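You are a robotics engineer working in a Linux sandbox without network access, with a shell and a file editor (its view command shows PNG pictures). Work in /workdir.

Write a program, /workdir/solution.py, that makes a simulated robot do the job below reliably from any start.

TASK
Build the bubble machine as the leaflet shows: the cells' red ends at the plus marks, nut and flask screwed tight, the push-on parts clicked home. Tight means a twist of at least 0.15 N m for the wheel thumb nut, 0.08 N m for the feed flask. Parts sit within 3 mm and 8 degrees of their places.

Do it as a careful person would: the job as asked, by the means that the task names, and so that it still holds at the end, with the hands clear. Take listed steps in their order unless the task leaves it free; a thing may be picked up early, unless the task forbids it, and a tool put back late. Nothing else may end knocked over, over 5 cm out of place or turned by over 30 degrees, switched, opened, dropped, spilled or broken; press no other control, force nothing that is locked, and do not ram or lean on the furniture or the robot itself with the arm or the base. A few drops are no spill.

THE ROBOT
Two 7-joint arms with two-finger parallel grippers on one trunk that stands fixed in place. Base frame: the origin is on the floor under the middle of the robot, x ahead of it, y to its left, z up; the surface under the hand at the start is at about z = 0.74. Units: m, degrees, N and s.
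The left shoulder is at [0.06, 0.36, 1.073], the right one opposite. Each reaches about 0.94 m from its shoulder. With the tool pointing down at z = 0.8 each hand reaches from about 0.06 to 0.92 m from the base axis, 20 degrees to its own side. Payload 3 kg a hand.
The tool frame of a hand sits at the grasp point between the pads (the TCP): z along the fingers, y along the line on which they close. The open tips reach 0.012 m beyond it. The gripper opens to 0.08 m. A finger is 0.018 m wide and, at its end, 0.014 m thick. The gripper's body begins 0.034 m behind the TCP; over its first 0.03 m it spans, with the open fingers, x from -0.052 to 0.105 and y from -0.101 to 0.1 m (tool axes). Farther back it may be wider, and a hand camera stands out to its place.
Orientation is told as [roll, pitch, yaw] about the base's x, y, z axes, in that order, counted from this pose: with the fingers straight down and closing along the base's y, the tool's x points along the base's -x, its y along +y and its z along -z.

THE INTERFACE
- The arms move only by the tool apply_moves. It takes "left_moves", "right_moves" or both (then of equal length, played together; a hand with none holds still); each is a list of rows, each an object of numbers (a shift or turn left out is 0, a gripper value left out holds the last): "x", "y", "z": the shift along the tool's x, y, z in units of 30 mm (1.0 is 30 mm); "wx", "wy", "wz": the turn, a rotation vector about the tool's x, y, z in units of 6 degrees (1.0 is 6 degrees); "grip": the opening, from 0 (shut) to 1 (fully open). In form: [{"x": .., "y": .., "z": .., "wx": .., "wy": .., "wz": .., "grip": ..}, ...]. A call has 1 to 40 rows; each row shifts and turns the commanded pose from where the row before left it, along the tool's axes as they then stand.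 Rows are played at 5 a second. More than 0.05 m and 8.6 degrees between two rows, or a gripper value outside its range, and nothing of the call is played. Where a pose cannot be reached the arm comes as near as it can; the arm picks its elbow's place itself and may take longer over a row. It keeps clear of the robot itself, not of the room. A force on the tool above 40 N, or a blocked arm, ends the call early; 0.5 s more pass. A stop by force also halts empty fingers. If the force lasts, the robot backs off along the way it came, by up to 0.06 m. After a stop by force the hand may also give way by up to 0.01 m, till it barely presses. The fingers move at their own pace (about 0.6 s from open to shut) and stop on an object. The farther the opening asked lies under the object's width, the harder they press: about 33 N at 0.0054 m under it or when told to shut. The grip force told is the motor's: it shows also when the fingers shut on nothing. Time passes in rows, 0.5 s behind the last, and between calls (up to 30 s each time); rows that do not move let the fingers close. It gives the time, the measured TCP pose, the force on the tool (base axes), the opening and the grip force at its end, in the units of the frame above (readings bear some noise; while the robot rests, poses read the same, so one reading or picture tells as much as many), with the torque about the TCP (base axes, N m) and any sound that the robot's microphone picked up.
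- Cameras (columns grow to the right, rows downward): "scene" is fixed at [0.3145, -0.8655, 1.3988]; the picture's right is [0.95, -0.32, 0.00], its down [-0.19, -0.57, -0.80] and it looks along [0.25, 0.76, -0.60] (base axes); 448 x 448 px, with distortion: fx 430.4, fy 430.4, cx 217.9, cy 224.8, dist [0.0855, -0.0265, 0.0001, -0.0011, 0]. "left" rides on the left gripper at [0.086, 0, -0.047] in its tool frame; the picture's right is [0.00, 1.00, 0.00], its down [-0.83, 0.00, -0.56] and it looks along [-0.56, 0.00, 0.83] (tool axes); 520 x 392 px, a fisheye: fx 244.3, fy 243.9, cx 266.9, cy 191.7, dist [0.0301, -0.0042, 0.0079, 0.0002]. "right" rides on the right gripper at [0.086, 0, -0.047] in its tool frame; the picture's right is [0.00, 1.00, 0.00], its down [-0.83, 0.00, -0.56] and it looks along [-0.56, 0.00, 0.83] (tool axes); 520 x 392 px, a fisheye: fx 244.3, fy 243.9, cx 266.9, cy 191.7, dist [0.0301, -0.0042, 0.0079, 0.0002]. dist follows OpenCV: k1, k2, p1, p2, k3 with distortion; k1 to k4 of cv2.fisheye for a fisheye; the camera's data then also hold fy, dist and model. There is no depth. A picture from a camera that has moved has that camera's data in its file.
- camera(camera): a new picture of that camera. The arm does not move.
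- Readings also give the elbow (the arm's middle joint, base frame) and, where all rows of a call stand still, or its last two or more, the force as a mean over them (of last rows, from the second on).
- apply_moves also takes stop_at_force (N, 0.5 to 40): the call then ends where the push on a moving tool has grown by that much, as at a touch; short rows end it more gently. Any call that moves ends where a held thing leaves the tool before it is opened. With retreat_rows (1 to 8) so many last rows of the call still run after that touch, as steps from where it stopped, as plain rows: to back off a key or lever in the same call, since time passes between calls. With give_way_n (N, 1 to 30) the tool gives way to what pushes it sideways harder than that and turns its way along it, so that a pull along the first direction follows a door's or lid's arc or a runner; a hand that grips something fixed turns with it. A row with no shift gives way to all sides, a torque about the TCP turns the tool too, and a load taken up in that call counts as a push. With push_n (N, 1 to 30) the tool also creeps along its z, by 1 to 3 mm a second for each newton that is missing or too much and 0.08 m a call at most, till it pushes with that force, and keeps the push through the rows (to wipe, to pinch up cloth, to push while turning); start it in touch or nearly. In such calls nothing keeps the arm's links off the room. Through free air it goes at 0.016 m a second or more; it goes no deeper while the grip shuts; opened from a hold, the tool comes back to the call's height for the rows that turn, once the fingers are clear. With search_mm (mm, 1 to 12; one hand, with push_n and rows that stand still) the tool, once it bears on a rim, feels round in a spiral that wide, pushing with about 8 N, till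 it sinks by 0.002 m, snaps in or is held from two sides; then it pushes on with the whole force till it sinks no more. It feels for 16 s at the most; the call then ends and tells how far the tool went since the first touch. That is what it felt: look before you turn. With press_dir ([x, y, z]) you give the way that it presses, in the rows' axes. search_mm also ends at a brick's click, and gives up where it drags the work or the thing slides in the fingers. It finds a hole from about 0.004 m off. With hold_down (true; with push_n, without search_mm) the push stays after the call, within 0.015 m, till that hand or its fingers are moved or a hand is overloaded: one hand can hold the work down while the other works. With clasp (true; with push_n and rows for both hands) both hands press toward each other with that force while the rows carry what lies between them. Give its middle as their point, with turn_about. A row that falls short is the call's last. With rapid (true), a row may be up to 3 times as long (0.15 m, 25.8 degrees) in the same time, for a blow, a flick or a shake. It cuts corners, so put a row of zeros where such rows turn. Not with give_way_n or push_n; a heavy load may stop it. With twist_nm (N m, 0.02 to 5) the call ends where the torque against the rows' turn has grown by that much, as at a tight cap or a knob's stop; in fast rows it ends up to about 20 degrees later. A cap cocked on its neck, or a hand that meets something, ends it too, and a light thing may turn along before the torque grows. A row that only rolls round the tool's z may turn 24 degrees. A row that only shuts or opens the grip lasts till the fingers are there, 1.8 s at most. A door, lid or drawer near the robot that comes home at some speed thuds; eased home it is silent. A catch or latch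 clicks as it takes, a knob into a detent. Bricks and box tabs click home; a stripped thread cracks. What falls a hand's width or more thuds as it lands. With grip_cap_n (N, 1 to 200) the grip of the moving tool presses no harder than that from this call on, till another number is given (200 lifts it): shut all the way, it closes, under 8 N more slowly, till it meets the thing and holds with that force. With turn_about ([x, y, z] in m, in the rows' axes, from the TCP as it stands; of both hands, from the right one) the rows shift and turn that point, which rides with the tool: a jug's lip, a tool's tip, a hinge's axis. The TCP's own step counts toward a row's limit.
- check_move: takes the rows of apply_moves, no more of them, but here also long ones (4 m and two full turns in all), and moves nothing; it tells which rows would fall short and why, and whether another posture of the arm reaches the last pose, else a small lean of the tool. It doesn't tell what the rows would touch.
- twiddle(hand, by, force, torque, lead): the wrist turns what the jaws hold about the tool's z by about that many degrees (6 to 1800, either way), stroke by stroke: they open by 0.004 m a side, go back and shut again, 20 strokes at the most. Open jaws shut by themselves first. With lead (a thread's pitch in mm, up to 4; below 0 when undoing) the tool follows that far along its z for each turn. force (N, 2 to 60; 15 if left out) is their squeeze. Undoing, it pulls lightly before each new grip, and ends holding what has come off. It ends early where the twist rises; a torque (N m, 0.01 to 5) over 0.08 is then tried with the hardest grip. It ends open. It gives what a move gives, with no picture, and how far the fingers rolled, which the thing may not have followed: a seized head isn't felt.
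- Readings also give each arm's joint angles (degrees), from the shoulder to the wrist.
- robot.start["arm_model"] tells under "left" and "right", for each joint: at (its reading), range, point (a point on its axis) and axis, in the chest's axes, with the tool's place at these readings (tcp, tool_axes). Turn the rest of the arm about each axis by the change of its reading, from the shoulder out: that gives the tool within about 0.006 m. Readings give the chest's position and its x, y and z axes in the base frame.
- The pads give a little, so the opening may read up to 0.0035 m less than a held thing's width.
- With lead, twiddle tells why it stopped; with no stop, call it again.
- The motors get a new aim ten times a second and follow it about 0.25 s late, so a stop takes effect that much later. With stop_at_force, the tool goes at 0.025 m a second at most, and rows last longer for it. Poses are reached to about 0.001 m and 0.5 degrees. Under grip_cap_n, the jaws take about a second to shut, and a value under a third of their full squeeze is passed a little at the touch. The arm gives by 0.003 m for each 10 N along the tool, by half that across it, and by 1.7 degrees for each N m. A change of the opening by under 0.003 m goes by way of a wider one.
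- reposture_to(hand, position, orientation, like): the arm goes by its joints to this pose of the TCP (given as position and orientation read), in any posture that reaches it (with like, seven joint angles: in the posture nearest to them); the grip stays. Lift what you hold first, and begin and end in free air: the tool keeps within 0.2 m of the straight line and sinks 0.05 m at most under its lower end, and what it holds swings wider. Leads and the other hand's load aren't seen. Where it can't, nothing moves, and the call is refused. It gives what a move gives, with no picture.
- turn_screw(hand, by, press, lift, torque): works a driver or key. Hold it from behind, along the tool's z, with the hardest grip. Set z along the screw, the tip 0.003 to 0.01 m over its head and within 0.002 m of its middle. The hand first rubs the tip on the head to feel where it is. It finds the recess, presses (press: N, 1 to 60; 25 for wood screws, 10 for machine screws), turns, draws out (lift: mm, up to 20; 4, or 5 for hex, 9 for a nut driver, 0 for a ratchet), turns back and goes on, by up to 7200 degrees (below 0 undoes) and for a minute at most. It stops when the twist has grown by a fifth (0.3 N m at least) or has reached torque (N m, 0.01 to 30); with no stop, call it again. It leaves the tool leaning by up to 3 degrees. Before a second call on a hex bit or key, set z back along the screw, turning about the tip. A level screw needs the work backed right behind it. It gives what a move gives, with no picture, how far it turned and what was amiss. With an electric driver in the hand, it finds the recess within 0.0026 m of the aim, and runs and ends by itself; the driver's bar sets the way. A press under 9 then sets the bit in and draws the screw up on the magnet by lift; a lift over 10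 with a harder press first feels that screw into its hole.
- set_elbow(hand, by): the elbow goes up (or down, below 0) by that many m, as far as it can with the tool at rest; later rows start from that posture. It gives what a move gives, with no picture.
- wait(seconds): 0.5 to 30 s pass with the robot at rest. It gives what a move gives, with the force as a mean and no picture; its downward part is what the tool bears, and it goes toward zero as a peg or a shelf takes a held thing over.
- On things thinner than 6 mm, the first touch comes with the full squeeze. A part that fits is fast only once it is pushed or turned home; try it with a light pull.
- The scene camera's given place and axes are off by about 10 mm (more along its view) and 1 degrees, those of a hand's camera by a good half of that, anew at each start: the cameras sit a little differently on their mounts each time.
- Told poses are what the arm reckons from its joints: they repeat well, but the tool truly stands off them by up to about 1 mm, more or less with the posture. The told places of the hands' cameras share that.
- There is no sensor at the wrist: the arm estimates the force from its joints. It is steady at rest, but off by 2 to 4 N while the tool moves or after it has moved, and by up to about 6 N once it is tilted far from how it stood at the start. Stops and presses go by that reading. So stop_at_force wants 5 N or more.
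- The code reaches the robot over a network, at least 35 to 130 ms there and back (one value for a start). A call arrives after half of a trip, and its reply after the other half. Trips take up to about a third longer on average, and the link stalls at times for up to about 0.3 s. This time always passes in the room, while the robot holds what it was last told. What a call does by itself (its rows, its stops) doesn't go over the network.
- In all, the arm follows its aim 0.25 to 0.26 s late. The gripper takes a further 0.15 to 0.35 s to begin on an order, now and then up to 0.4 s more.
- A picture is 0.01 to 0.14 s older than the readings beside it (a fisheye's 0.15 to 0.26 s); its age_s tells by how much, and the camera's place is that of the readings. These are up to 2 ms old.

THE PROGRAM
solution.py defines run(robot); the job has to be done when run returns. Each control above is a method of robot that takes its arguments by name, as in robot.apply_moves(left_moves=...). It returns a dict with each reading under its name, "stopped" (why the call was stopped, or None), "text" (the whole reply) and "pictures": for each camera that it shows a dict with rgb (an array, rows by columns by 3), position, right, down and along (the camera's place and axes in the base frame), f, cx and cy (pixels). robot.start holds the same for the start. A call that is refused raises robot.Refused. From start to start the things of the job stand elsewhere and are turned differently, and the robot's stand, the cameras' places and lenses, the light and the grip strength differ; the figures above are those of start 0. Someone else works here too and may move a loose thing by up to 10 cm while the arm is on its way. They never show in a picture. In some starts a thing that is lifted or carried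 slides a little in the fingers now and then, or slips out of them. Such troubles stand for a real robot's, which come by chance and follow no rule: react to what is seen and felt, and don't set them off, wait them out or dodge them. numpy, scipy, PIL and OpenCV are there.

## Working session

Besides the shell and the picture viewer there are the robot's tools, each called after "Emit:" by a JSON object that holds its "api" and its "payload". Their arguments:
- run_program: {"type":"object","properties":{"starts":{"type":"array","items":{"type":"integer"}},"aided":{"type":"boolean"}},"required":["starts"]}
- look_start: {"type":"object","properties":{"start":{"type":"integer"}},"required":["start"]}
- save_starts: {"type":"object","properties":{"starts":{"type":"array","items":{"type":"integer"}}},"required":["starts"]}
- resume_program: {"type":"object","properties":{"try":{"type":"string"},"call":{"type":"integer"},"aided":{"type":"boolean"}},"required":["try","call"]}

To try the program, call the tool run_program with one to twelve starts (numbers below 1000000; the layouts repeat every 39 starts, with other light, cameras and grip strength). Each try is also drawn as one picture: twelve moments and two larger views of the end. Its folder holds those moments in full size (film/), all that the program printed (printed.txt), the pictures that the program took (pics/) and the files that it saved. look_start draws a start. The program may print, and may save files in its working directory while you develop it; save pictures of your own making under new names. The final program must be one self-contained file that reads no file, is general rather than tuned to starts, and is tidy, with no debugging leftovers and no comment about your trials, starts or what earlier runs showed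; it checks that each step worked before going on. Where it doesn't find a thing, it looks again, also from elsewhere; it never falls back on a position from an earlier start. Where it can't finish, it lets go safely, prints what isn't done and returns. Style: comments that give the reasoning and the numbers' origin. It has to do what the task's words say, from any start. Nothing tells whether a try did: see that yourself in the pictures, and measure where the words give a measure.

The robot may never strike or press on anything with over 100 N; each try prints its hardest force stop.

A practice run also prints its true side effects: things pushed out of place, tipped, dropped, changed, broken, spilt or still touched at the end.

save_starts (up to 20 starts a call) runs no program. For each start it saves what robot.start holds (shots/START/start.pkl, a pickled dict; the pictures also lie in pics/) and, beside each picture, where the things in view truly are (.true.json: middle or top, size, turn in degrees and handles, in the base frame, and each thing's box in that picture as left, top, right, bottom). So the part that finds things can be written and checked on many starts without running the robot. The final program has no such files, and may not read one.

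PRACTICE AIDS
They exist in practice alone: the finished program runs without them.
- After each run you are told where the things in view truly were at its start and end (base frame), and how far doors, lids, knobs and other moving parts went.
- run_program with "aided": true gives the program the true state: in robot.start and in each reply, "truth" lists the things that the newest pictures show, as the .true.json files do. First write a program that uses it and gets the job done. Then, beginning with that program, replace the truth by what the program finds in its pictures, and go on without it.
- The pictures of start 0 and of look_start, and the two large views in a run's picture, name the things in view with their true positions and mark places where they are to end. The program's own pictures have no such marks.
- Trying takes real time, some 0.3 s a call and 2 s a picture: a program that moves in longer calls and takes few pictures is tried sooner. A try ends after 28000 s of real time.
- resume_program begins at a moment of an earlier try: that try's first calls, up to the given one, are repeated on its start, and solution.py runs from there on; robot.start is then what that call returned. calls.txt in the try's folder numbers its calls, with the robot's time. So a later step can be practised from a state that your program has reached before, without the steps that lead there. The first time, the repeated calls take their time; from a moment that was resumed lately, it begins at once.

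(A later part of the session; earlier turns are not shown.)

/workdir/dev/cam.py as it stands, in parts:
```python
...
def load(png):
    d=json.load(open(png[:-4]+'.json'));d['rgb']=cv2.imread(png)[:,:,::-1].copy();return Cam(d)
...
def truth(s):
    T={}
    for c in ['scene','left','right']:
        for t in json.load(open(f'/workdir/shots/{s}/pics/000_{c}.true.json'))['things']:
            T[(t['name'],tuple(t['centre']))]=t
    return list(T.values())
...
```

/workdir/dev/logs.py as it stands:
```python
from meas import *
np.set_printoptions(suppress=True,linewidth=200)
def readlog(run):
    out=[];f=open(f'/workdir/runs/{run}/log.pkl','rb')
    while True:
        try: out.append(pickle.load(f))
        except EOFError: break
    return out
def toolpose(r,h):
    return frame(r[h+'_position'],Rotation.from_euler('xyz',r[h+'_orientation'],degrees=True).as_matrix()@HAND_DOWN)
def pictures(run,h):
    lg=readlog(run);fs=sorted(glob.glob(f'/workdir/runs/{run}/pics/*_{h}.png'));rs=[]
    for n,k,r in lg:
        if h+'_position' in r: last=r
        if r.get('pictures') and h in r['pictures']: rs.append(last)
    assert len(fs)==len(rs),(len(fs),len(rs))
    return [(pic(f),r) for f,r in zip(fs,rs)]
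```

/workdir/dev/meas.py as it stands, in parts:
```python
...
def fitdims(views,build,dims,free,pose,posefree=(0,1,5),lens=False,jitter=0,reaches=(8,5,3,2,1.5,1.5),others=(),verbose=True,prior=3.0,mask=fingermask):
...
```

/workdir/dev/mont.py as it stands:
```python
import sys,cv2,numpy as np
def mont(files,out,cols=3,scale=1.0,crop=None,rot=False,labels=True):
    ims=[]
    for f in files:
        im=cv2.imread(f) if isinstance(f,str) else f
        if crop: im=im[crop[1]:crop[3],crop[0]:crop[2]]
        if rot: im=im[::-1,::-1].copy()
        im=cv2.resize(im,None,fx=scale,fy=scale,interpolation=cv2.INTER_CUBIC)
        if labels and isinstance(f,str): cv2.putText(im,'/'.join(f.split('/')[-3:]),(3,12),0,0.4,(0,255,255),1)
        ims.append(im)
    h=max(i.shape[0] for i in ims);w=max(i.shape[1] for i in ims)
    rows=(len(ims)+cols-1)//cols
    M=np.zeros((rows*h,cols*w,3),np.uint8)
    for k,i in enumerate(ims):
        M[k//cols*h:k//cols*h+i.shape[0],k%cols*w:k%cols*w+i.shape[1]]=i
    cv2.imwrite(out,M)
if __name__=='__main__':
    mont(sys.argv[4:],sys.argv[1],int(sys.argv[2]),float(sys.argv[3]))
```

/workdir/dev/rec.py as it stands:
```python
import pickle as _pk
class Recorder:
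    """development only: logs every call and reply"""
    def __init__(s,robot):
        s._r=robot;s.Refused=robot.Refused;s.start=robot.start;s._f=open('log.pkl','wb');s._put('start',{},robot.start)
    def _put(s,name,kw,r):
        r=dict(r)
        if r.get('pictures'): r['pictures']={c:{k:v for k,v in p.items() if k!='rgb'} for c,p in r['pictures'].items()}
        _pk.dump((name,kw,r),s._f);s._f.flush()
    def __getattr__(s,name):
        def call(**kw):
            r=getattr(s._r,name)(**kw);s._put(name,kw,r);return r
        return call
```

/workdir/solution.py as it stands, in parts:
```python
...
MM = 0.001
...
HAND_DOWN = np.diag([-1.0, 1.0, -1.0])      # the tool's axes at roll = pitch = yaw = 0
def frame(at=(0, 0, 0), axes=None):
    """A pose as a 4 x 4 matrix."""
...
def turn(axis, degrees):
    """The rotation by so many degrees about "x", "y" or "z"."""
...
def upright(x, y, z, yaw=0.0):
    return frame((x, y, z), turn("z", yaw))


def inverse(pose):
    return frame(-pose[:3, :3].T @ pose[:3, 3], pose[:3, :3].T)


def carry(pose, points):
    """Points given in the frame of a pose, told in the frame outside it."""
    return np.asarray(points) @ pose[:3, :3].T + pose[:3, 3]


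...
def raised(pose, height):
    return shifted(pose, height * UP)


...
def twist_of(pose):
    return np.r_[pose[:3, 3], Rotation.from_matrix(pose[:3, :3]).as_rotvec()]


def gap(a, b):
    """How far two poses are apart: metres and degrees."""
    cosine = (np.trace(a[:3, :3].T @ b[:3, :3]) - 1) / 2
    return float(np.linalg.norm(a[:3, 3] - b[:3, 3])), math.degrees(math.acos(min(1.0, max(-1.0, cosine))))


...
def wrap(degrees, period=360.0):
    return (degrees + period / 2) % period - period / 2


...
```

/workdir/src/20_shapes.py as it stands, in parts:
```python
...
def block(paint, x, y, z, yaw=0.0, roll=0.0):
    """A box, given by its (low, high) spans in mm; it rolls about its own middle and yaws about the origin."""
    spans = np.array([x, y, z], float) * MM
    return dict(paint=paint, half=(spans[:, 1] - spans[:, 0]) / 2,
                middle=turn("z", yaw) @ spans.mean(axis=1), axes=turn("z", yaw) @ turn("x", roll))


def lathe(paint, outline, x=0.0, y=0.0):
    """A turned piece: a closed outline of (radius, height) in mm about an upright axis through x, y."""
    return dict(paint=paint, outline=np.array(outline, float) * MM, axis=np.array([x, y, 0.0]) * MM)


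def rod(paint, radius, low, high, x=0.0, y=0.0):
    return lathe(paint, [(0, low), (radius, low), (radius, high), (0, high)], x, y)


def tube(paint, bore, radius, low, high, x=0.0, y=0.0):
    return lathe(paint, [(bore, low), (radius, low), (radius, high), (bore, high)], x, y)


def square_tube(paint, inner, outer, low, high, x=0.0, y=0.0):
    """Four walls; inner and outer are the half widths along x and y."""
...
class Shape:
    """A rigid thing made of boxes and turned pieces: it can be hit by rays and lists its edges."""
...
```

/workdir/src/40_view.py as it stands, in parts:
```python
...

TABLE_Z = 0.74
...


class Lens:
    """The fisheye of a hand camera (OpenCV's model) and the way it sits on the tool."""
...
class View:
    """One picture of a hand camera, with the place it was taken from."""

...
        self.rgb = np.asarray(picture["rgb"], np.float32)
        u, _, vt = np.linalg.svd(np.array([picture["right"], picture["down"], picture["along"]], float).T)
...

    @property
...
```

```bash
cd /workdir && cat > src/60_hand.py <<'EOF'
# ---------------------------------------------------------------- hands

SHOULDERS = {"left": np.array([0.06, 0.36, 1.073]), "right": np.array([0.06, -0.36, 1.073])}
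SIDES = {"left": 1.0, "right": -1.0}
FULL_OPENING = 0.08
ROW_SHIFT, ROW_TURN = 0.03, 6.0         # the units of a row
BRISK, STEADY, GENTLE = 0.045, 0.02, 0.006      # metres a row; the limit is 0.05


def tool_pose(at, yaw, pitch=0.0):
    """The tool at a point, turned by yaw; a pitch above 0 raises the camera's side."""
    return frame(at, turn("z", yaw) @ turn("y", pitch) @ HAND_DOWN)


def split_turn(axes):
    """A tool's axes as a yaw and the rotation vector of the tilt that follows it."""
    x, y, z, w = Rotation.from_matrix(axes @ HAND_DOWN).as_quat()
    yaw = math.degrees(2 * math.atan2(z, w))
    return yaw, Rotation.from_matrix(turn("z", -yaw) @ axes @ HAND_DOWN).as_rotvec()


class Hand:
    """One arm with its gripper and camera."""

    def __init__(self, robot, side, readings):
        self.robot, self.side, self.readings = robot, side, readings
        self.lens = Lens(robot.start["pictures"][side])
        self.aim = self.pose            # rows count from the pose last commanded, not from the one reached

    def read(self, name):
        return np.array(self.readings[f"{self.side}_{name}"], float)

    @property
    def pose(self):
        axes = Rotation.from_euler("xyz", self.read("orientation"), degrees=True).as_matrix()
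        return frame(self.read("position"), axes @ HAND_DOWN)

    @property
    def opening(self):
        return float(self.read("gripper_width"))

    def wrist_turn(self, pose):
        """The yaw of a pose, counted from the middle of what the last joint allows there.

        That joint turns from -209 to 119 degrees, so its middle lies 45 degrees off the line from the shoulder.
        """
        return wrap(split_turn(pose[:3, :3])[0] - self._easy_yaw(pose))

    def _easy_yaw(self, pose):
        out = pose[:3, 3] - SHOULDERS[self.side]
        return math.degrees(math.atan2(out[1], out[0])) - 45 * SIDES[self.side]

    def path(self, start, goal, pace, spin=8.0, ease=True):
        """Poses from start to goal, a row apart; the yaw goes the way round that the wrist allows."""
        ends = np.array([[*pose[:3, 3], self._easy_yaw(pose) + self.wrist_turn(pose), *split_turn(pose[:3, :3])[1]]
                         for pose in (start, goal)])
        change = ends[1] - ends[0]
        if gap(start, goal)[1] < 12:
            change[3] = wrap(change[3])
        angle = abs(change[3]) + math.degrees(np.linalg.norm(change[4:]))
        count = max(1, math.ceil(max(np.linalg.norm(change[:3]) / pace, angle / spin)))
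        steps = np.ones(count) if count < 3 or not ease else np.r_[0.5, np.ones(count - 1), 0.6, 0.25]
        values = ends[0] + np.cumsum(steps / steps.sum())[:, None] * change
        return [frame(v[:3], turn("z", v[3]) @ Rotation.from_rotvec(v[4:]).as_matrix() @ HAND_DOWN) for v in values]

    @staticmethod
    def rows(start, poses):
        steps = [twist_of(inverse(a) @ b) for a, b in zip([start, *poses], poses)]
        scale = np.repeat([ROW_SHIFT, math.radians(ROW_TURN)], 3)
        return [dict(zip(("x", "y", "z", "wx", "wy", "wz"), map(float, step / scale))) for step in steps]

    def call(self, name, **arguments):
        reply = getattr(self.robot, name)(**arguments)
        self.readings.update(reply)
        return reply

    def play(self, poses, opening=None, **options):
        """Plays poses as rows, 40 to a call, and returns the last reply."""
        for first in range(0, len(poses), 40):
            batch = poses[first:first + 40]
            rows = self.rows(self.aim, batch)
            if opening is not None:
                rows[0]["grip"] = float(np.clip(opening / FULL_OPENING, 0, 1))
            reply = self.call("apply_moves", **{self.side + "_moves": rows}, **options)
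            self.aim = batch[-1]
            off, turned = gap(self.aim, self.pose)
            if reply["stopped"] or off > 3 * MM or turned > 1.5:
                self.aim = self.pose
                break
        return reply

    def move(self, *goals, pace=BRISK, opening=None, **options):
        poses = []
        for start, goal in zip([self.aim, *goals], goals):
            poses += self.path(start, goal, pace)
        return self.play(poses, opening, **options)

    def look(self):
        """A picture from where the hand stands. It may be 0.26 s old, so the hand first rests."""
        self.call("wait", seconds=0.5)
        return View(self.robot.camera(camera=self.side)["pictures"][self.side], self.lens, self.pose, self.opening)
EOF
python - <<'EOF'
import re
p='/workdir/src/40_view.py';s=open(p).read()
s=s.replace('''    def __init__(self, picture, lens):
        self.lens = lens
        self.rgb = np.asarray(picture["rgb"], np.float32)
        u, _, vt = np.linalg.svd(np.array([picture["right"], picture["down"], picture["along"]], float).T)
        self.told = frame(picture["position"], u @ vt)
''','''    def __init__(self, picture, lens, tool=None, opening=0.08):
        self.lens, self.tool, self.opening = lens, tool, opening
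        self.rgb = np.asarray(picture["rgb"], np.float32)
        u, _, vt = np.linalg.svd(np.array([picture["right"], picture["down"], picture["along"]], float).T)
        self.told = frame(picture["position"], u @ vt) if tool is None else tool @ CAMERA_MOUNT
''').replace('''TABLE_Z = 0.74
''','''TABLE_Z = 0.74
CAMERA_MOUNT = frame((0.086, 0, -0.047), turn("z", 90) @ turn("x", -34.24))      # as told, in the tool's frame
''')
open(p,'w').write(s)
EOF
cat > dev/build.py <<'EOF'
"""usage: build.py [upto] [extra files...]  -> solution.py"""
import sys,glob,os
upto=sys.argv[1] if len(sys.argv)>1 else '99'
parts=[open(f).read().strip('\n') for f in sorted(glob.glob('/workdir/src/*.py')) if os.path.basename(f)[:2]<=upto]
parts+=[open('/workdir/dev/'+f).read().strip('\n') for f in sys.argv[2:]]
open('/workdir/solution.py','w').write('\n\n\n'.join(parts)+'\n')
EOF
cat > dev/x_probe.py <<'EOF'
def extra(r): return [l for l in r['text'].split('\n') if not l.startswith(('left_','right_','clock','chest')) and 'joints allow' not in l]
def run(robot):
    robot=Recorder(robot);rd=dict(robot.start)
    L,R=Hand(robot,'left',rd),Hand(robot,'right',rd)
    t=[t for t in robot.start['truth'] if t['name']=='machine base'][0];B=upright(*t['centre'][:2],.74,t['yaw'])
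    # check_move format
    for goals in ([tool_pose((.8,-.3,.76),0),tool_pose((.95,.2,.76),0)],[tool_pose((.5,-.3,.8),-150)],[tool_pose((.5,-.3,.8),20)]):
        ps=[]
        for a,b in zip([R.aim,*goals],goals): ps+=R.path(a,b,.3,60,False)
        r=robot.check_move(right_moves=R.rows(R.aim,ps));print({k:v for k,v in r.items() if k not in('truth',)})
    # the left camera looks at the right hand
    L.move(tool_pose((.45,.12,1.0),-90,-45))
    for yaw,pitch in ((0,0),(90,0),(180,0),(45,0),(90,60)):
        R.move(tool_pose((.45,-.13,1.0),yaw,pitch));L.look()
    R.move(tool_pose((.45,-.13,1.0),0,0))
    L.move(tool_pose((.45,.5,1.05),0))
    peg=carry(B,np.array([.1159,.025,.105]))
    for x,y in [(-65,0),(-55,0),(-45,0),(-38,0),(-32,0),(-26,0),(26,0),(34,0),(45,0),(60,0),(72,0),(86,0),(98,0),(108,0),(118,0),(86,18),(86,25),(86,32),(50,10),(50,16),(50,24),(-26,60),(-34,60),(26,60),(34,60),(0,95),(0,107),(-45,25),(-45,-25)]:
        yaw=-0
        T=tool_pose(peg,yaw);T=T@frame((-x*MM,-y*MM,0))
        R.move(raised(T,.02)) if abs(R.aim[2,3]-T[2,3]-.02)>.03 and R.aim[2,3]>T[2,3] else R.move(frame((*R.aim[:2,3],T[2,3]+.02),R.aim[:3,:3]),raised(T,.02))
        R.move(raised(T,-.01))
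        r=R.move(raised(T,-.066),pace=.005,stop_at_force=6)
        print(x,y,'depth %.1f'%((T[2,3]-R.pose[2,3])*1e3),R.read('force'),bool(r['stopped']))
    print(r['stopped'],extra(r))
    R.move(raised(R.aim,.15))
EOF
python dev/build.py 69 rec.py x_probe.py && python -c "exec(open('solution.py').read())"
```

```text
(no output)
```

Emit:
{"api": "run_program", "payload": {"starts": [9], "aided": true}}

```text
start 9: the program ran to its end; ended at 199 s after 109 calls; force stops 0; side effects: none; picture: runs/006_start9/film.png
truly, at the start (base frame, m): machine base middle [0.5, -0.091, 0.792], turned -89.0 degrees; battery cell middle [0.36, 0.086, 0.752], turned 1.0 degrees; battery cell middle [0.527, 0.134, 0.747], turned 78.0 degrees; wheel gearbox middle [0.528, 0.324, 0.785], turned 117.0 degrees; drip dish middle [0.595, 0.169, 0.753], turned -127.0 degrees; foam wick middle [0.577, 0.098, 0.766], turned 34.0 degrees; bubble wand middle [0.376, -0.173, 0.747], turned 57.0 degrees; bubble wand middle [0.409, -0.311, 0.747], turned -88.0 degrees; bubble wand middle [0.534, -0.542, 0.747], turned 0.0 degrees; bubble wand middle [0.375, -0.414, 0.747], turned -86.0 degrees; bubble wand middle [0.342, -0.323, 0.747], turned -85.0 degrees; bubble wand middle [0.544, -0.455, 0.747], turned -143.0 degrees; wheel hub middle [0.719, -0.202, 0.749], turned 101.0 degrees; battery cover middle [0.377, -0.035, 0.75], turned -98.0 degrees; speed knob middle [0.617, -0.225, 0.749], turned -129.0 degrees; fan motor middle [0.387, 0.228, 0.759], turned -114.0 degrees
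truly, at the end (base frame, m): machine base middle [0.499, -0.091, 0.792], turned -89.0 degrees; battery cell middle [0.36, 0.086, 0.752], turned 1.0 degrees; battery cell middle [0.527, 0.134, 0.747], turned 78.0 degrees; wheel gearbox middle [0.528, 0.324, 0.785], turned 117.0 degrees; drip dish middle [0.595, 0.169, 0.753], turned -127.0 degrees; foam wick middle [0.577, 0.098, 0.766], turned 34.0 degrees; bubble wand middle [0.376, -0.173, 0.747], turned 57.0 degrees; bubble wand middle [0.409, -0.311, 0.747], turned -88.0 degrees; bubble wand middle [0.534, -0.542, 0.747], turned 0.0 degrees; bubble wand middle [0.375, -0.414, 0.747], turned -86.0 degrees; bubble wand middle [0.342, -0.323, 0.747], turned -85.0 degrees; bubble wand middle [0.544, -0.455, 0.747], turned -143.0 degrees; wheel hub middle [0.719, -0.202, 0.749], turned 101.0 degrees; battery cover middle [0.377, -0.035, 0.75], turned -98.0 degrees; speed knob middle [0.617, -0.225, 0.749], turned -129.0 degrees; fan motor middle [0.387, 0.228, 0.759], turned -114.0 degrees
{'stopped': None, 'text': 'right hand would fall short: row 3, 4 (row 3: the arm is stretched; short by 0.129 m and 0.0 degrees; no clear posture reaches the last pose from here)', 'right hand would fall short': 'row 3, 4 (row 3: the arm is stretched; short by 0.129 m and 0.0 degrees; no clear posture reaches the last pose from here)', 'pictures': {}}
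{'stopped': None, 'text': 'every row is in reach', 'every row is in reach': '', 'pictures': {}}
{'stopped': None, 'text': 'every row is in reach', 'every row is in reach': '', 'pictures': {}}
-65 0 depth 65.9 [-0.5 -0.1 -0.1] False
-55 0 depth 46.5 [-1.2 -1.4 -0.4] True
-45 0 depth 44.9 [-0.7 -1.2  0.8] True
-38 0 depth 45.0 [-2.4 -1.4  1.3] True
-32 0 depth 44.9 [-1.3 -0.4  0.4] True
-26 0 depth 53.7 [-2.4 -1.   1.2] True
26 0 depth 53.5 [-1.3 -1.3 -0.2] True
34 0 depth 65.7 [-1.1 -0.2 -0.8] False
45 0 depth 65.5 [-1.1  0.4 -0.6] False
60 0 depth 64.7 [-1.2 -1.8  0.2] False
72 0 depth 63.3 [-0.7 -2.2  0.4] True
86 0 depth 53.3 [-1.1 -0.8 -0.5] True
98 0 depth 50.4 [-0.3 -1.8 -1.4] True
108 0 depth 65.5 [-0.3 -0.8 -0.3] False
118 0 depth 65.3 [-1.7  0.3 -1.5] False
86 18 depth 64.0 [-2.5  0.5  2.3] False
86 25 depth 65.1 [-1.8 -1.3 -0.1] False
86 32 depth 64.5 [-1.1 -0.2 -0.4] False
50 10 depth 63.8 [-0.8 -1.4 -1.4] False
50 16 depth 63.4 [-1.3 -0.8 -0.5] False
50 24 depth 66.5 [-0.6 -1.2 -0.2] False
-26 60 depth 66.5 [-1.1 -0.6 -0.9] False
-34 60 depth 66.5 [-0.8 -0.4 -1.2] False
26 60 depth 65.9 [-0.6  0.  -0.4] False
34 60 depth 65.1 [-1.5 -0.5 -1.1] False
0 95 depth 35.0 [-2.  -1.3  1.4] True
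0 107 depth 57.0 [-0.6 -1.4 -1.6] True
-45 25 depth 65.5 [-1.3 -0.9 -1. ] False
-45 -25 depth 64.8 [-0.9 -0.5 -0.7] False
None []
```

```bash
cd /workdir && python dev/mont.py v/a.png 3 1.1 $(ls runs/006_start9/pics/*left.png | tail -n +2); cd dev; python - <<'EOF'
from logs import *
lg=readlog('006_start9')
for n,k,r in lg[20:40]:
    if r.get('stopped'): print(r['stopped'],[l for l in r['text'].split('\n') if not l.startswith(('left_','right_','clock','chest'))]);print([k for k in r if not k.startswith(('left_','right_'))]);break
EOF
```

```text
stopped in row 11 (right hand): the force on the tool changed by as much as was asked; the commanded pose now lies on the row's line, as far along as the tool got ["right joints allow a turn about the tool's z of: [140.0, -270.0]", "stopped in row 11 (right hand): the force on the tool changed by as much as was asked; the commanded pose now lies on the row's line, as far along as the tool got"]
['stopped', 'text', 'clock', "right joints allow a turn about the tool's z of", 'chest position', 'chest axes', 'stopped in row 11 (right hand)', 'truth', 'pictures']
```

View /workdir/v/a.png

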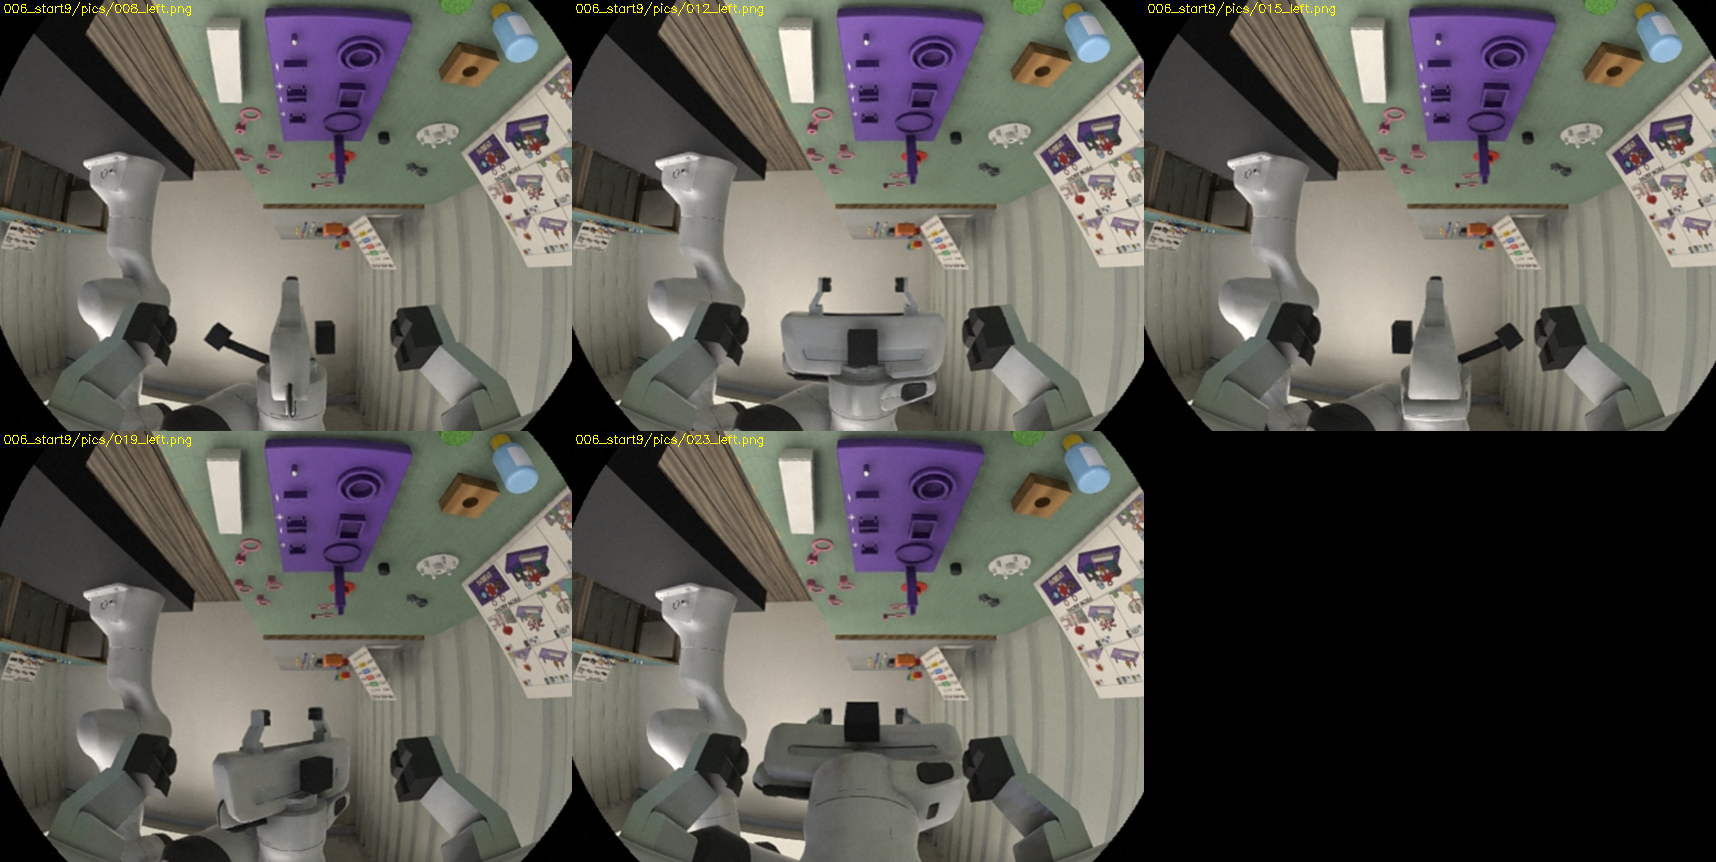

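```bash
cd /workdir/dev && python - <<'EOF'
from logs import *
S={'L':np.array([.06,.36]),'R':np.array([.06,-.36])}
for s in range(39):
    T=C.truth(s);b=[t for t in T if t['name']=='machine base'][0];B=upright(*b['centre'][:2],.74,b['yaw'])
    far=[(t['name'].split()[-1],round(min(np.linalg.norm(np.array(t['centre'][:2])-S[h]) for h in S),3)) for t in T if t is not b]
    so={k:carry(B,np.array([*p,0])*MM)[:2] for k,p in dict(knob=(-110,-43),motor=(-87,25),gear=(-12,25),dish=(64,25),post=(116,25)).items()}
    print(s,b['centre'][:2],b['yaw'],' '.join(f"{k}:{np.linalg.norm(p-S['L']):.2f}/{np.linalg.norm(p-S['R']):.2f}" for k,p in so.items()),[(a,float(c)) for a,c in far if c>.76])
EOF
```

```text
0 [0.575, -0.117] -85.0 knob:0.59/0.58 motor:0.66/0.63 gear:0.71/0.60 dish:0.77/0.57 post:0.81/0.57 [('wick', 0.816)]
1 [0.47, -0.002] -90.0 knob:0.45/0.59 motor:0.51/0.62 gear:0.56/0.57 dish:0.61/0.53 post:0.65/0.50 []
2 [0.574, -0.026] -95.0 knob:0.55/0.66 motor:0.62/0.69 gear:0.66/0.64 dish:0.70/0.60 post:0.73/0.57 []
3 [0.527, -0.204] -92.0 knob:0.62/0.50 motor:0.69/0.55 gear:0.74/0.52 dish:0.80/0.50 post:0.84/0.49 []
4 [0.513, 0.02] -87.0 knob:0.47/0.63 motor:0.54/0.67 gear:0.58/0.62 dish:0.63/0.58 post:0.66/0.55 []
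5 [0.522, -0.07] -90.0 knob:0.53/0.58 motor:0.60/0.62 gear:0.64/0.57 dish:0.69/0.54 post:0.73/0.52 []
6 [0.643, -0.052] -89.0 knob:0.62/0.68 motor:0.69/0.72 gear:0.73/0.69 dish:0.77/0.66 post:0.81/0.64 [('wand', 0.809)]
7 [0.583, 0.018] -92.0 knob:0.54/0.69 motor:0.61/0.72 gear:0.64/0.67 dish:0.68/0.63 post:0.71/0.60 []
8 [0.503, 0.029] -85.0 knob:0.45/0.63 motor:0.52/0.66 gear:0.56/0.62 dish:0.62/0.58 post:0.65/0.55 []
9 [0.5, -0.091] -89.0 knob:0.52/0.55 motor:0.59/0.58 gear:0.64/0.54 dish:0.69/0.51 post:0.73/0.49 []
10 [0.579, -0.104] -90.0 knob:0.59/0.60 motor:0.66/0.64 gear:0.71/0.61 dish:0.76/0.58 post:0.80/0.56 []
11 [0.622, -0.03] 88.0 knob:0.78/0.64 motor:0.72/0.59 gear:0.67/0.62 dish:0.63/0.67 post:0.61/0.70 [('hub', 0.774)]
12 [0.567, -0.12] -93.0 knob:0.60/0.59 motor:0.67/0.63 gear:0.71/0.59 dish:0.76/0.56 post:0.80/0.54 []
13 [0.57, -0.102] -90.0 knob:0.58/0.59 motor:0.65/0.64 gear:0.70/0.60 dish:0.75/0.57 post:0.79/0.55 []
14 [0.614, -0.059] -89.0 knob:0.60/0.65 motor:0.67/0.70 gear:0.71/0.66 dish:0.75/0.63 post:0.79/0.61 [('wand', 0.774)]
15 [0.62, -0.002] -90.0 knob:0.58/0.70 motor:0.65/0.74 gear:0.68/0.69 dish:0.72/0.65 post:0.76/0.63 []
16 [0.62, 0.048] -90.0 knob:0.56/0.73 motor:0.63/0.77 gear:0.66/0.72 dish:0.70/0.68 post:0.72/0.65 []
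17 [0.565, -0.003] -92.0 knob:0.53/0.66 motor:0.60/0.69 gear:0.64/0.65 dish:0.68/0.60 post:0.71/0.58 []
18 [0.631, -0.056] -87.0 knob:0.61/0.66 motor:0.68/0.71 gear:0.72/0.67 dish:0.77/0.65 post:0.80/0.63 [('wand', 0.795), ('wand', 0.794)]
19 [0.576, 0.009] -94.0 knob:0.54/0.68 motor:0.61/0.71 gear:0.64/0.66 dish:0.68/0.62 post:0.71/0.59 []
20 [0.42, -0.152] -90.0 knob:0.51/0.45 motor:0.57/0.49 gear:0.63/0.44 dish:0.69/0.41 post:0.74/0.40 []
21 [0.566, -0.154] 90.0 knob:0.83/0.56 motor:0.77/0.50 gear:0.71/0.52 dish:0.66/0.55 post:0.62/0.58 []
22 [0.613, -0.048] -92.0 knob:0.59/0.67 motor:0.66/0.70 gear:0.70/0.66 dish:0.75/0.63 post:0.78/0.61 []
23 [0.514, -0.044] -88.0 knob:0.50/0.59 motor:0.57/0.62 gear:0.62/0.58 dish:0.67/0.54 post:0.71/0.52 []
24 [0.513, 0.033] -96.0 knob:0.47/0.66 motor:0.54/0.68 gear:0.57/0.63 dish:0.61/0.57 post:0.64/0.54 []
25 [0.609, 0.068] -83.0 knob:0.53/0.73 motor:0.60/0.76 gear:0.64/0.72 dish:0.68/0.69 post:0.71/0.67 []
26 [0.735, -0.064] -89.0 knob:0.70/0.75 motor:0.78/0.80 gear:0.81/0.76 dish:0.85/0.74 post:0.89/0.72 [('wick', 0.806), ('wand', 0.839), ('wand', 0.869)]
27 [0.581, 0.044] -95.0 knob:0.53/0.71 motor:0.60/0.74 gear:0.63/0.69 dish:0.66/0.64 post:0.69/0.61 []
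28 [0.58, -0.032] -85.0 knob:0.55/0.64 motor:0.62/0.68 gear:0.66/0.64 dish:0.71/0.61 post:0.75/0.60 []
29 [0.488, 0.025] -95.0 knob:0.45/0.64 motor:0.52/0.66 gear:0.56/0.60 dish:0.60/0.55 post:0.63/0.52 []
30 [0.62, -0.102] -90.0 knob:0.63/0.63 motor:0.69/0.68 gear:0.74/0.64 dish:0.79/0.62 post:0.82/0.60 []
31 [0.599, -0.043] -85.0 knob:0.57/0.64 motor:0.64/0.69 gear:0.68/0.65 dish:0.73/0.62 post:0.77/0.61 [('wand', 0.798)]
32 [0.574, -0.163] -91.0 knob:0.63/0.56 motor:0.69/0.61 gear:0.74/0.58 dish:0.80/0.55 post:0.83/0.54 [('motor', 0.798)]
33 [0.525, -0.083] -85.0 knob:0.53/0.56 motor:0.60/0.61 gear:0.65/0.57 dish:0.71/0.54 post:0.75/0.53 []
34 [0.57, -0.052] -90.0 knob:0.56/0.63 motor:0.63/0.67 gear:0.67/0.62 dish:0.72/0.59 post:0.75/0.57 []
35 [0.575, 0.062] -88.0 knob:0.51/0.71 motor:0.58/0.74 gear:0.61/0.69 dish:0.65/0.65 post:0.68/0.62 []
36 [0.534, -0.077] -87.0 knob:0.54/0.58 motor:0.61/0.62 gear:0.65/0.58 dish:0.71/0.55 post:0.75/0.53 []
37 [0.668, -0.066] -91.0 knob:0.65/0.70 motor:0.72/0.74 gear:0.76/0.70 dish:0.80/0.67 post:0.83/0.66 [('wand', 0.778), ('knob', 0.806), ('motor', 0.849)]
38 [0.607, -0.112] -90.0 knob:0.62/0.62 motor:0.69/0.66 gear:0.73/0.63 dish:0.78/0.60 post:0.82/0.59 [('wick', 0.869), ('wand', 0.792), ('motor', 0.829)]
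```

```bash
cd /workdir && cat > src/35_models.py <<'EOF'
# ---------------------------------------------------------------- the kit
# Sizes are in mm, measured by fitting these models to close pictures. A part's frame sits in the middle of its
# underside, or under its socket. The base's x runs toward the post; the wheel's row and the cells' row lie along it.

DECK = 19.0                                 # the top of the base's plate
WHEEL_ROW, CELL_ROW = 25.0, -43.1
MOTOR_AT, GEARBOX_AT, DISH_AT, POST_AT, KNOB_AT = -87.0, -11.6, 63.6, 115.9, -110.3
CELLS_AT = (-44.9, 21.5)
PIN_CIRCLE = 32.0                           # the radius on which the hub's six pins stand
CUP_AT = POST_AT - DISH_AT                  # the arm reaches from the post to over the wick


def base_shape():
    pieces = [block("purple", (-133.5, 133.5), (-70, 70), (5, DECK)),
              block("purple", (POST_AT - 8, POST_AT + 8), (WHEEL_ROW - 8, WHEEL_ROW + 8), (DECK, 91.5)),
              block("purple", (POST_AT - 4, POST_AT + 4), (WHEEL_ROW - 4, WHEEL_ROW + 4), (91.5, 104.5)),
              tube("purple", 12.6, 15.9, DECK, DECK + 12, MOTOR_AT, WHEEL_ROW),
              tube("purple", 20.9, 24.6, DECK, DECK + 8, MOTOR_AT, WHEEL_ROW),
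              tube("purple", 27, 29.3, DECK, DECK + 5.5, DISH_AT, WHEEL_ROW),
              *square_tube("purple", (18.6, 12.6), (21.5, 15.5), DECK, DECK + 12, GEARBOX_AT, WHEEL_ROW),
              rod("steel", 3, DECK, DECK + 11.6, KNOB_AT, CELL_ROW)]
    print_z = (DECK, DECK + 0.1)
    for x in CELLS_AT:
        pieces.append(block("white", (x + 16.6, x + 19), (-69, -59), print_z))          # the upright of the plus
        for s in (-1, 1):
            pieces.append(block("white", (x + s * 17.8 - 5, x + s * 17.8 + 5), (-65.2, -62.8), print_z))
            pieces.append(block("purple", sorted((x + s * 26.1, x + s * 28.5)), (CELL_ROW - 12.4, CELL_ROW + 12.4),
                                (DECK, DECK + 12)))
            pieces += [block("purple", sorted((x + s * 17, x + s * 23)),
                             sorted((CELL_ROW + t * 7.85, CELL_ROW + t * 10.25)), (DECK, DECK + 7.7)) for t in (-1, 1)]
    return Shape(*pieces)


def bossed_disc(paint, bore, radius, thickness, boss, height):
    return lathe(paint, [(bore, 0), (radius, 0), (radius, thickness), (boss, thickness), (boss, height), (bore, height)])


SHAPES = {
    "base": base_shape(),
    "cell": Shape(rod("green", 7, 0, 39.2), rod("red", 7, 39.2, 48.6)),
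    "knob": Shape(lathe("black", [(0, 0), (10, 0), (10, 7), (11, 8), (11, 17), (10, 18), (0, 18)])),
    "cover": Shape(block("white", (-65, 65), (-16, 16), (0, 20))),
    "gearbox": Shape(block("yellow", (-18, 18), (-12, 12), (0, 40)), rod("white", 9, 40, 57), rod("steel", 4, 57, 75),
                     rod("steel", 3, 75, 91)),
    "motor": Shape(rod("black", 12, 0, 4), rod("steel", 12, 4, 25.5), rod("steel", 2, 25.5, 38)),
    "fan": Shape(rod("orange", 7.5, 0, 22),
                 *[block("orange", (7, 21), (-6, 6), (4.3, 5.7), yaw=72 * k, roll=30) for k in range(5)]),
    "dish": Shape(lathe("blue", [(0, 0), (26, 0), (26, 26), (23.5, 26), (23.5, 3), (16.9, 3), (16.9, 13.5),
                                 (13.7, 13.5), (13.7, 3), (0, 3)])),
    "duct": Shape(rod("teal", 28.3, 0, 56.5)),
    "wick": Shape(rod("olive", 13, 0, 52)),
    "hub": Shape(bossed_disc("white", 4.3, 41, 4.5, 10.8, 18),
                 *[block("white", (PIN_CIRCLE - 3, PIN_CIRCLE + 3), (-3, 3), (4.5, 16.5), yaw=60 * k) for k in range(6)]),
    "wand": Shape(*square_tube("pink", (3.4, 3.4), (6.9, 6.9), 0, 14), block("pink", (6.9, 26.8), (-2.8, 2.8), (0, 4)),
                  tube("pink", 12, 16.6, 0, 4, 43.1)),
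    "nut": Shape(bossed_disc("red", 3, 29.25, 3.5, 13.5, 17.5)),
    "arm": Shape(*square_tube("grey", (4.4, 4.4), (9, 9), 0, 16), block("grey", (9, CUP_AT - 14), (-5.5, 5.5), (0, 8)),
                 lathe("grey", [(2, 0), (14.5, 0), (14.5, 18), (10.5, 18), (10.5, 4), (2, 4)], CUP_AT)),
    "flask": Shape(rod("yellow", 9.5, 0, 16),
                   lathe("sky", [(0, 16), (10, 16), (15, 19), (17, 23), (17, 59), (15, 62), (0, 62)])),
    "stand": Shape(block("wood", (-28, 28), (-28, 28), (0, 18))),
    "rack": Shape(block("wood", (-40.5, 40.5), (-35.5, 35.5), (0, 6))),
}
EOF
cd dev && cat > cal5.py <<'EOF'
from logs import *
from mont import mont
from cal4 import crop
RUNS5=['005_start3','005_start8','005_start9','005_start16','005_start23','005_start33']
def views5(run):
    f=f'cache_{run}.pkl';c=pickle.load(open(f,'rb')) if os.path.exists(f) else None
    lg=readlog(run);t=[t for t in lg[0][2]['truth'] if t['name']=='machine base'][0];out={};poses={}
    for h in ('right','left'):
        P=pictures(run,h)[1:];L=Lens(P[0][0]);V=[View(p,L,toolpose(r,h),r[h+'_gripper_width']) for p,r in P];out[h]=V
        if c: L.error=c[h];continue
        d,pose,E=fitdims(V,lambda d:SHAPES['base'],{},[],upright(*t['centre'][:2],.74,t['yaw']),lens=True,reaches=(15,10,6,4,3,2.5),verbose=False)
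        d,poses[h],E=fitdims(V,lambda d:SHAPES['base'],{},[],pose,posefree=(0,1,2,5),lens=True,reaches=(2,2,2),jitter=1)
    if not c:
        c={h:out[h][0].lens.error for h in out};c['base']=poses['right'];pickle.dump(c,open(f,'wb'))
    return out['right']+out['left'],c['base']
NAME={'battery cell':'cell','wheel gearbox':'gearbox','drip dish':'dish','foam wick':'wick','bubble wand':'wand','wheel hub':'hub','battery cover':'cover','speed knob':'knob','fan motor':'motor','machine base':'base'}
def truepose(t):
    k=NAME[t['name']];p=upright(*t['centre'][:2],.74,t['yaw'])
    if k=='wand': p=p@frame((-.0265,0,0))
    if k=='cell': p=upright(*t['centre'],t['yaw'])@frame(axes=turn('y',90))@frame((0,0,-.025))
    return k,p
if __name__=='__main__':
    for r in RUNS5: views5(r)
EOF
python cal5.py && cat > a4.py <<'EOF'
from cal5 import *
def normal(v):
    lg=np.log(cv2.GaussianBlur(v.rgb,(0,0),0.7)+6)
    a,b=lg[...,0]-lg[...,1],lg[...,2]-lg[...,1]
    ok=(a<-.04)&(b<-.04)&(a>-.4)&(b>-.5)
    H,xe,ye=np.histogram2d(a[ok],b[ok],bins=40,range=[[-.5,0],[-.5,0]]);H=cv2.GaussianBlur(H,(0,0),1.5);i,j=np.unravel_index(H.argmax(),H.shape)
    w=np.exp(-((a-xe[i])**2+(b-ye[j])**2)/(2*.04**2)).astype(np.float32)
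    bl=lambda x:cv2.GaussianBlur(x,(0,0),20)+.02*x.mean(axis=(0,1))
    return lg-bl(lg*w[...,None])/bl(w)[...,None],(xe[i].round(2),ye[j].round(2))
if __name__=='__main__':
  ims=[]
  for r in RUNS5:
    V,B=views5(r);v=V[11];n,t=normal(v);print(r,t)
    ch=np.clip(128+350*(n-n.mean(-1,keepdims=True)),0,255).astype(np.uint8)
    ims+=[v.rgb[...,::-1].astype(np.uint8),ch[...,::-1]]
  mont(ims,'../v/a.png',4,.85)
EOF
python a4.py
```

```text
rms 0.47 n 10454.0 / 26016 pose [ 0.5272 -0.2042  0.7392] -91.55 0.0
   
   lens [ 4.42 -0.11 -6.2 ] [-0.69  0.34  0.3 ]
rms 0.49 n 11027.0 / 26934 pose [ 0.5271 -0.2043  0.7396] -91.56 0.0
   
   lens [  0.67  -2.18 -14.93] [-0.3  -0.21  0.22]
rms 0.48 n 10532.0 / 25940 pose [0.5032 0.0282 0.7394] -85.22 0.0
   
   lens [ 2.76  3.18 -7.95] [-0.41 -0.33  0.03]
rms 0.5 n 10885.0 / 26821 pose [0.5028 0.0289 0.7412] -85.07 0.0
   
   lens [ 4.92 -1.62 -7.81] [-0.75  0.43 -0.6 ]
rms 0.46 n 10299.0 / 25482 pose [ 0.5003 -0.0906  0.7404] -88.59 0.0
   
   lens [-0.18 -3.69  8.19] [-0.21  0.45 -0.39]
rms 0.49 n 10492.0 / 26236 pose [ 0.5006 -0.0906  0.7411] -88.49 0.0
   
   lens [5.45 0.51 8.09] [-0.03 -0.33  0.06]
rms 0.49 n 10549.0 / 26163 pose [0.62   0.0484 0.7393] -89.96 0.0
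   
   lens [ -5.56   2.15 -14.45] [ 0.23  0.44 -0.37]
rms 0.5 n 10702.0 / 26417 pose [0.62   0.0481 0.74  ] -90.04 0.0
   
   lens [ 4.75 -0.42  2.03] [ 0.23 -0.06 -0.16]
rms 0.48 n 10181.0 / 25985 pose [ 0.5141 -0.0441  0.7397] -88.14 0.0
   
   lens [ 2.77 -7.89 -2.58] [-0.01  0.14 -0.77]
rms 0.48 n 10078.0 / 26328 pose [ 0.5147 -0.0442  0.7398] -88.18 0.0
   
   lens [ 0.09 -6.91 10.53] [-0.04 -0.24 -0.34]
rms 0.48 n 10144.0 / 25617 pose [ 0.5245 -0.083   0.7401] -85.12 0.0
   
   lens [-5.48  2.32  2.63] [ 0.28  0.73 -0.36]
rms 0.48 n 11153.0 / 26941 pose [ 0.5247 -0.0828  0.7397] -85.1 0.0
   
   lens [  1.25   3.76 -15.62] [-0.13  0.12 -0.03]
005_start3 (np.float64(-0.11), np.float64(-0.16))
005_start8 (np.float64(-0.14), np.float64(-0.18))
005_start9 (np.float64(-0.11), np.float64(-0.18))
005_start16 (np.float64(-0.09), np.float64(-0.2))
005_start23 (np.float64(-0.11), np.float64(-0.19))
005_start33 (np.float64(-0.07), np.float64(-0.24))
```

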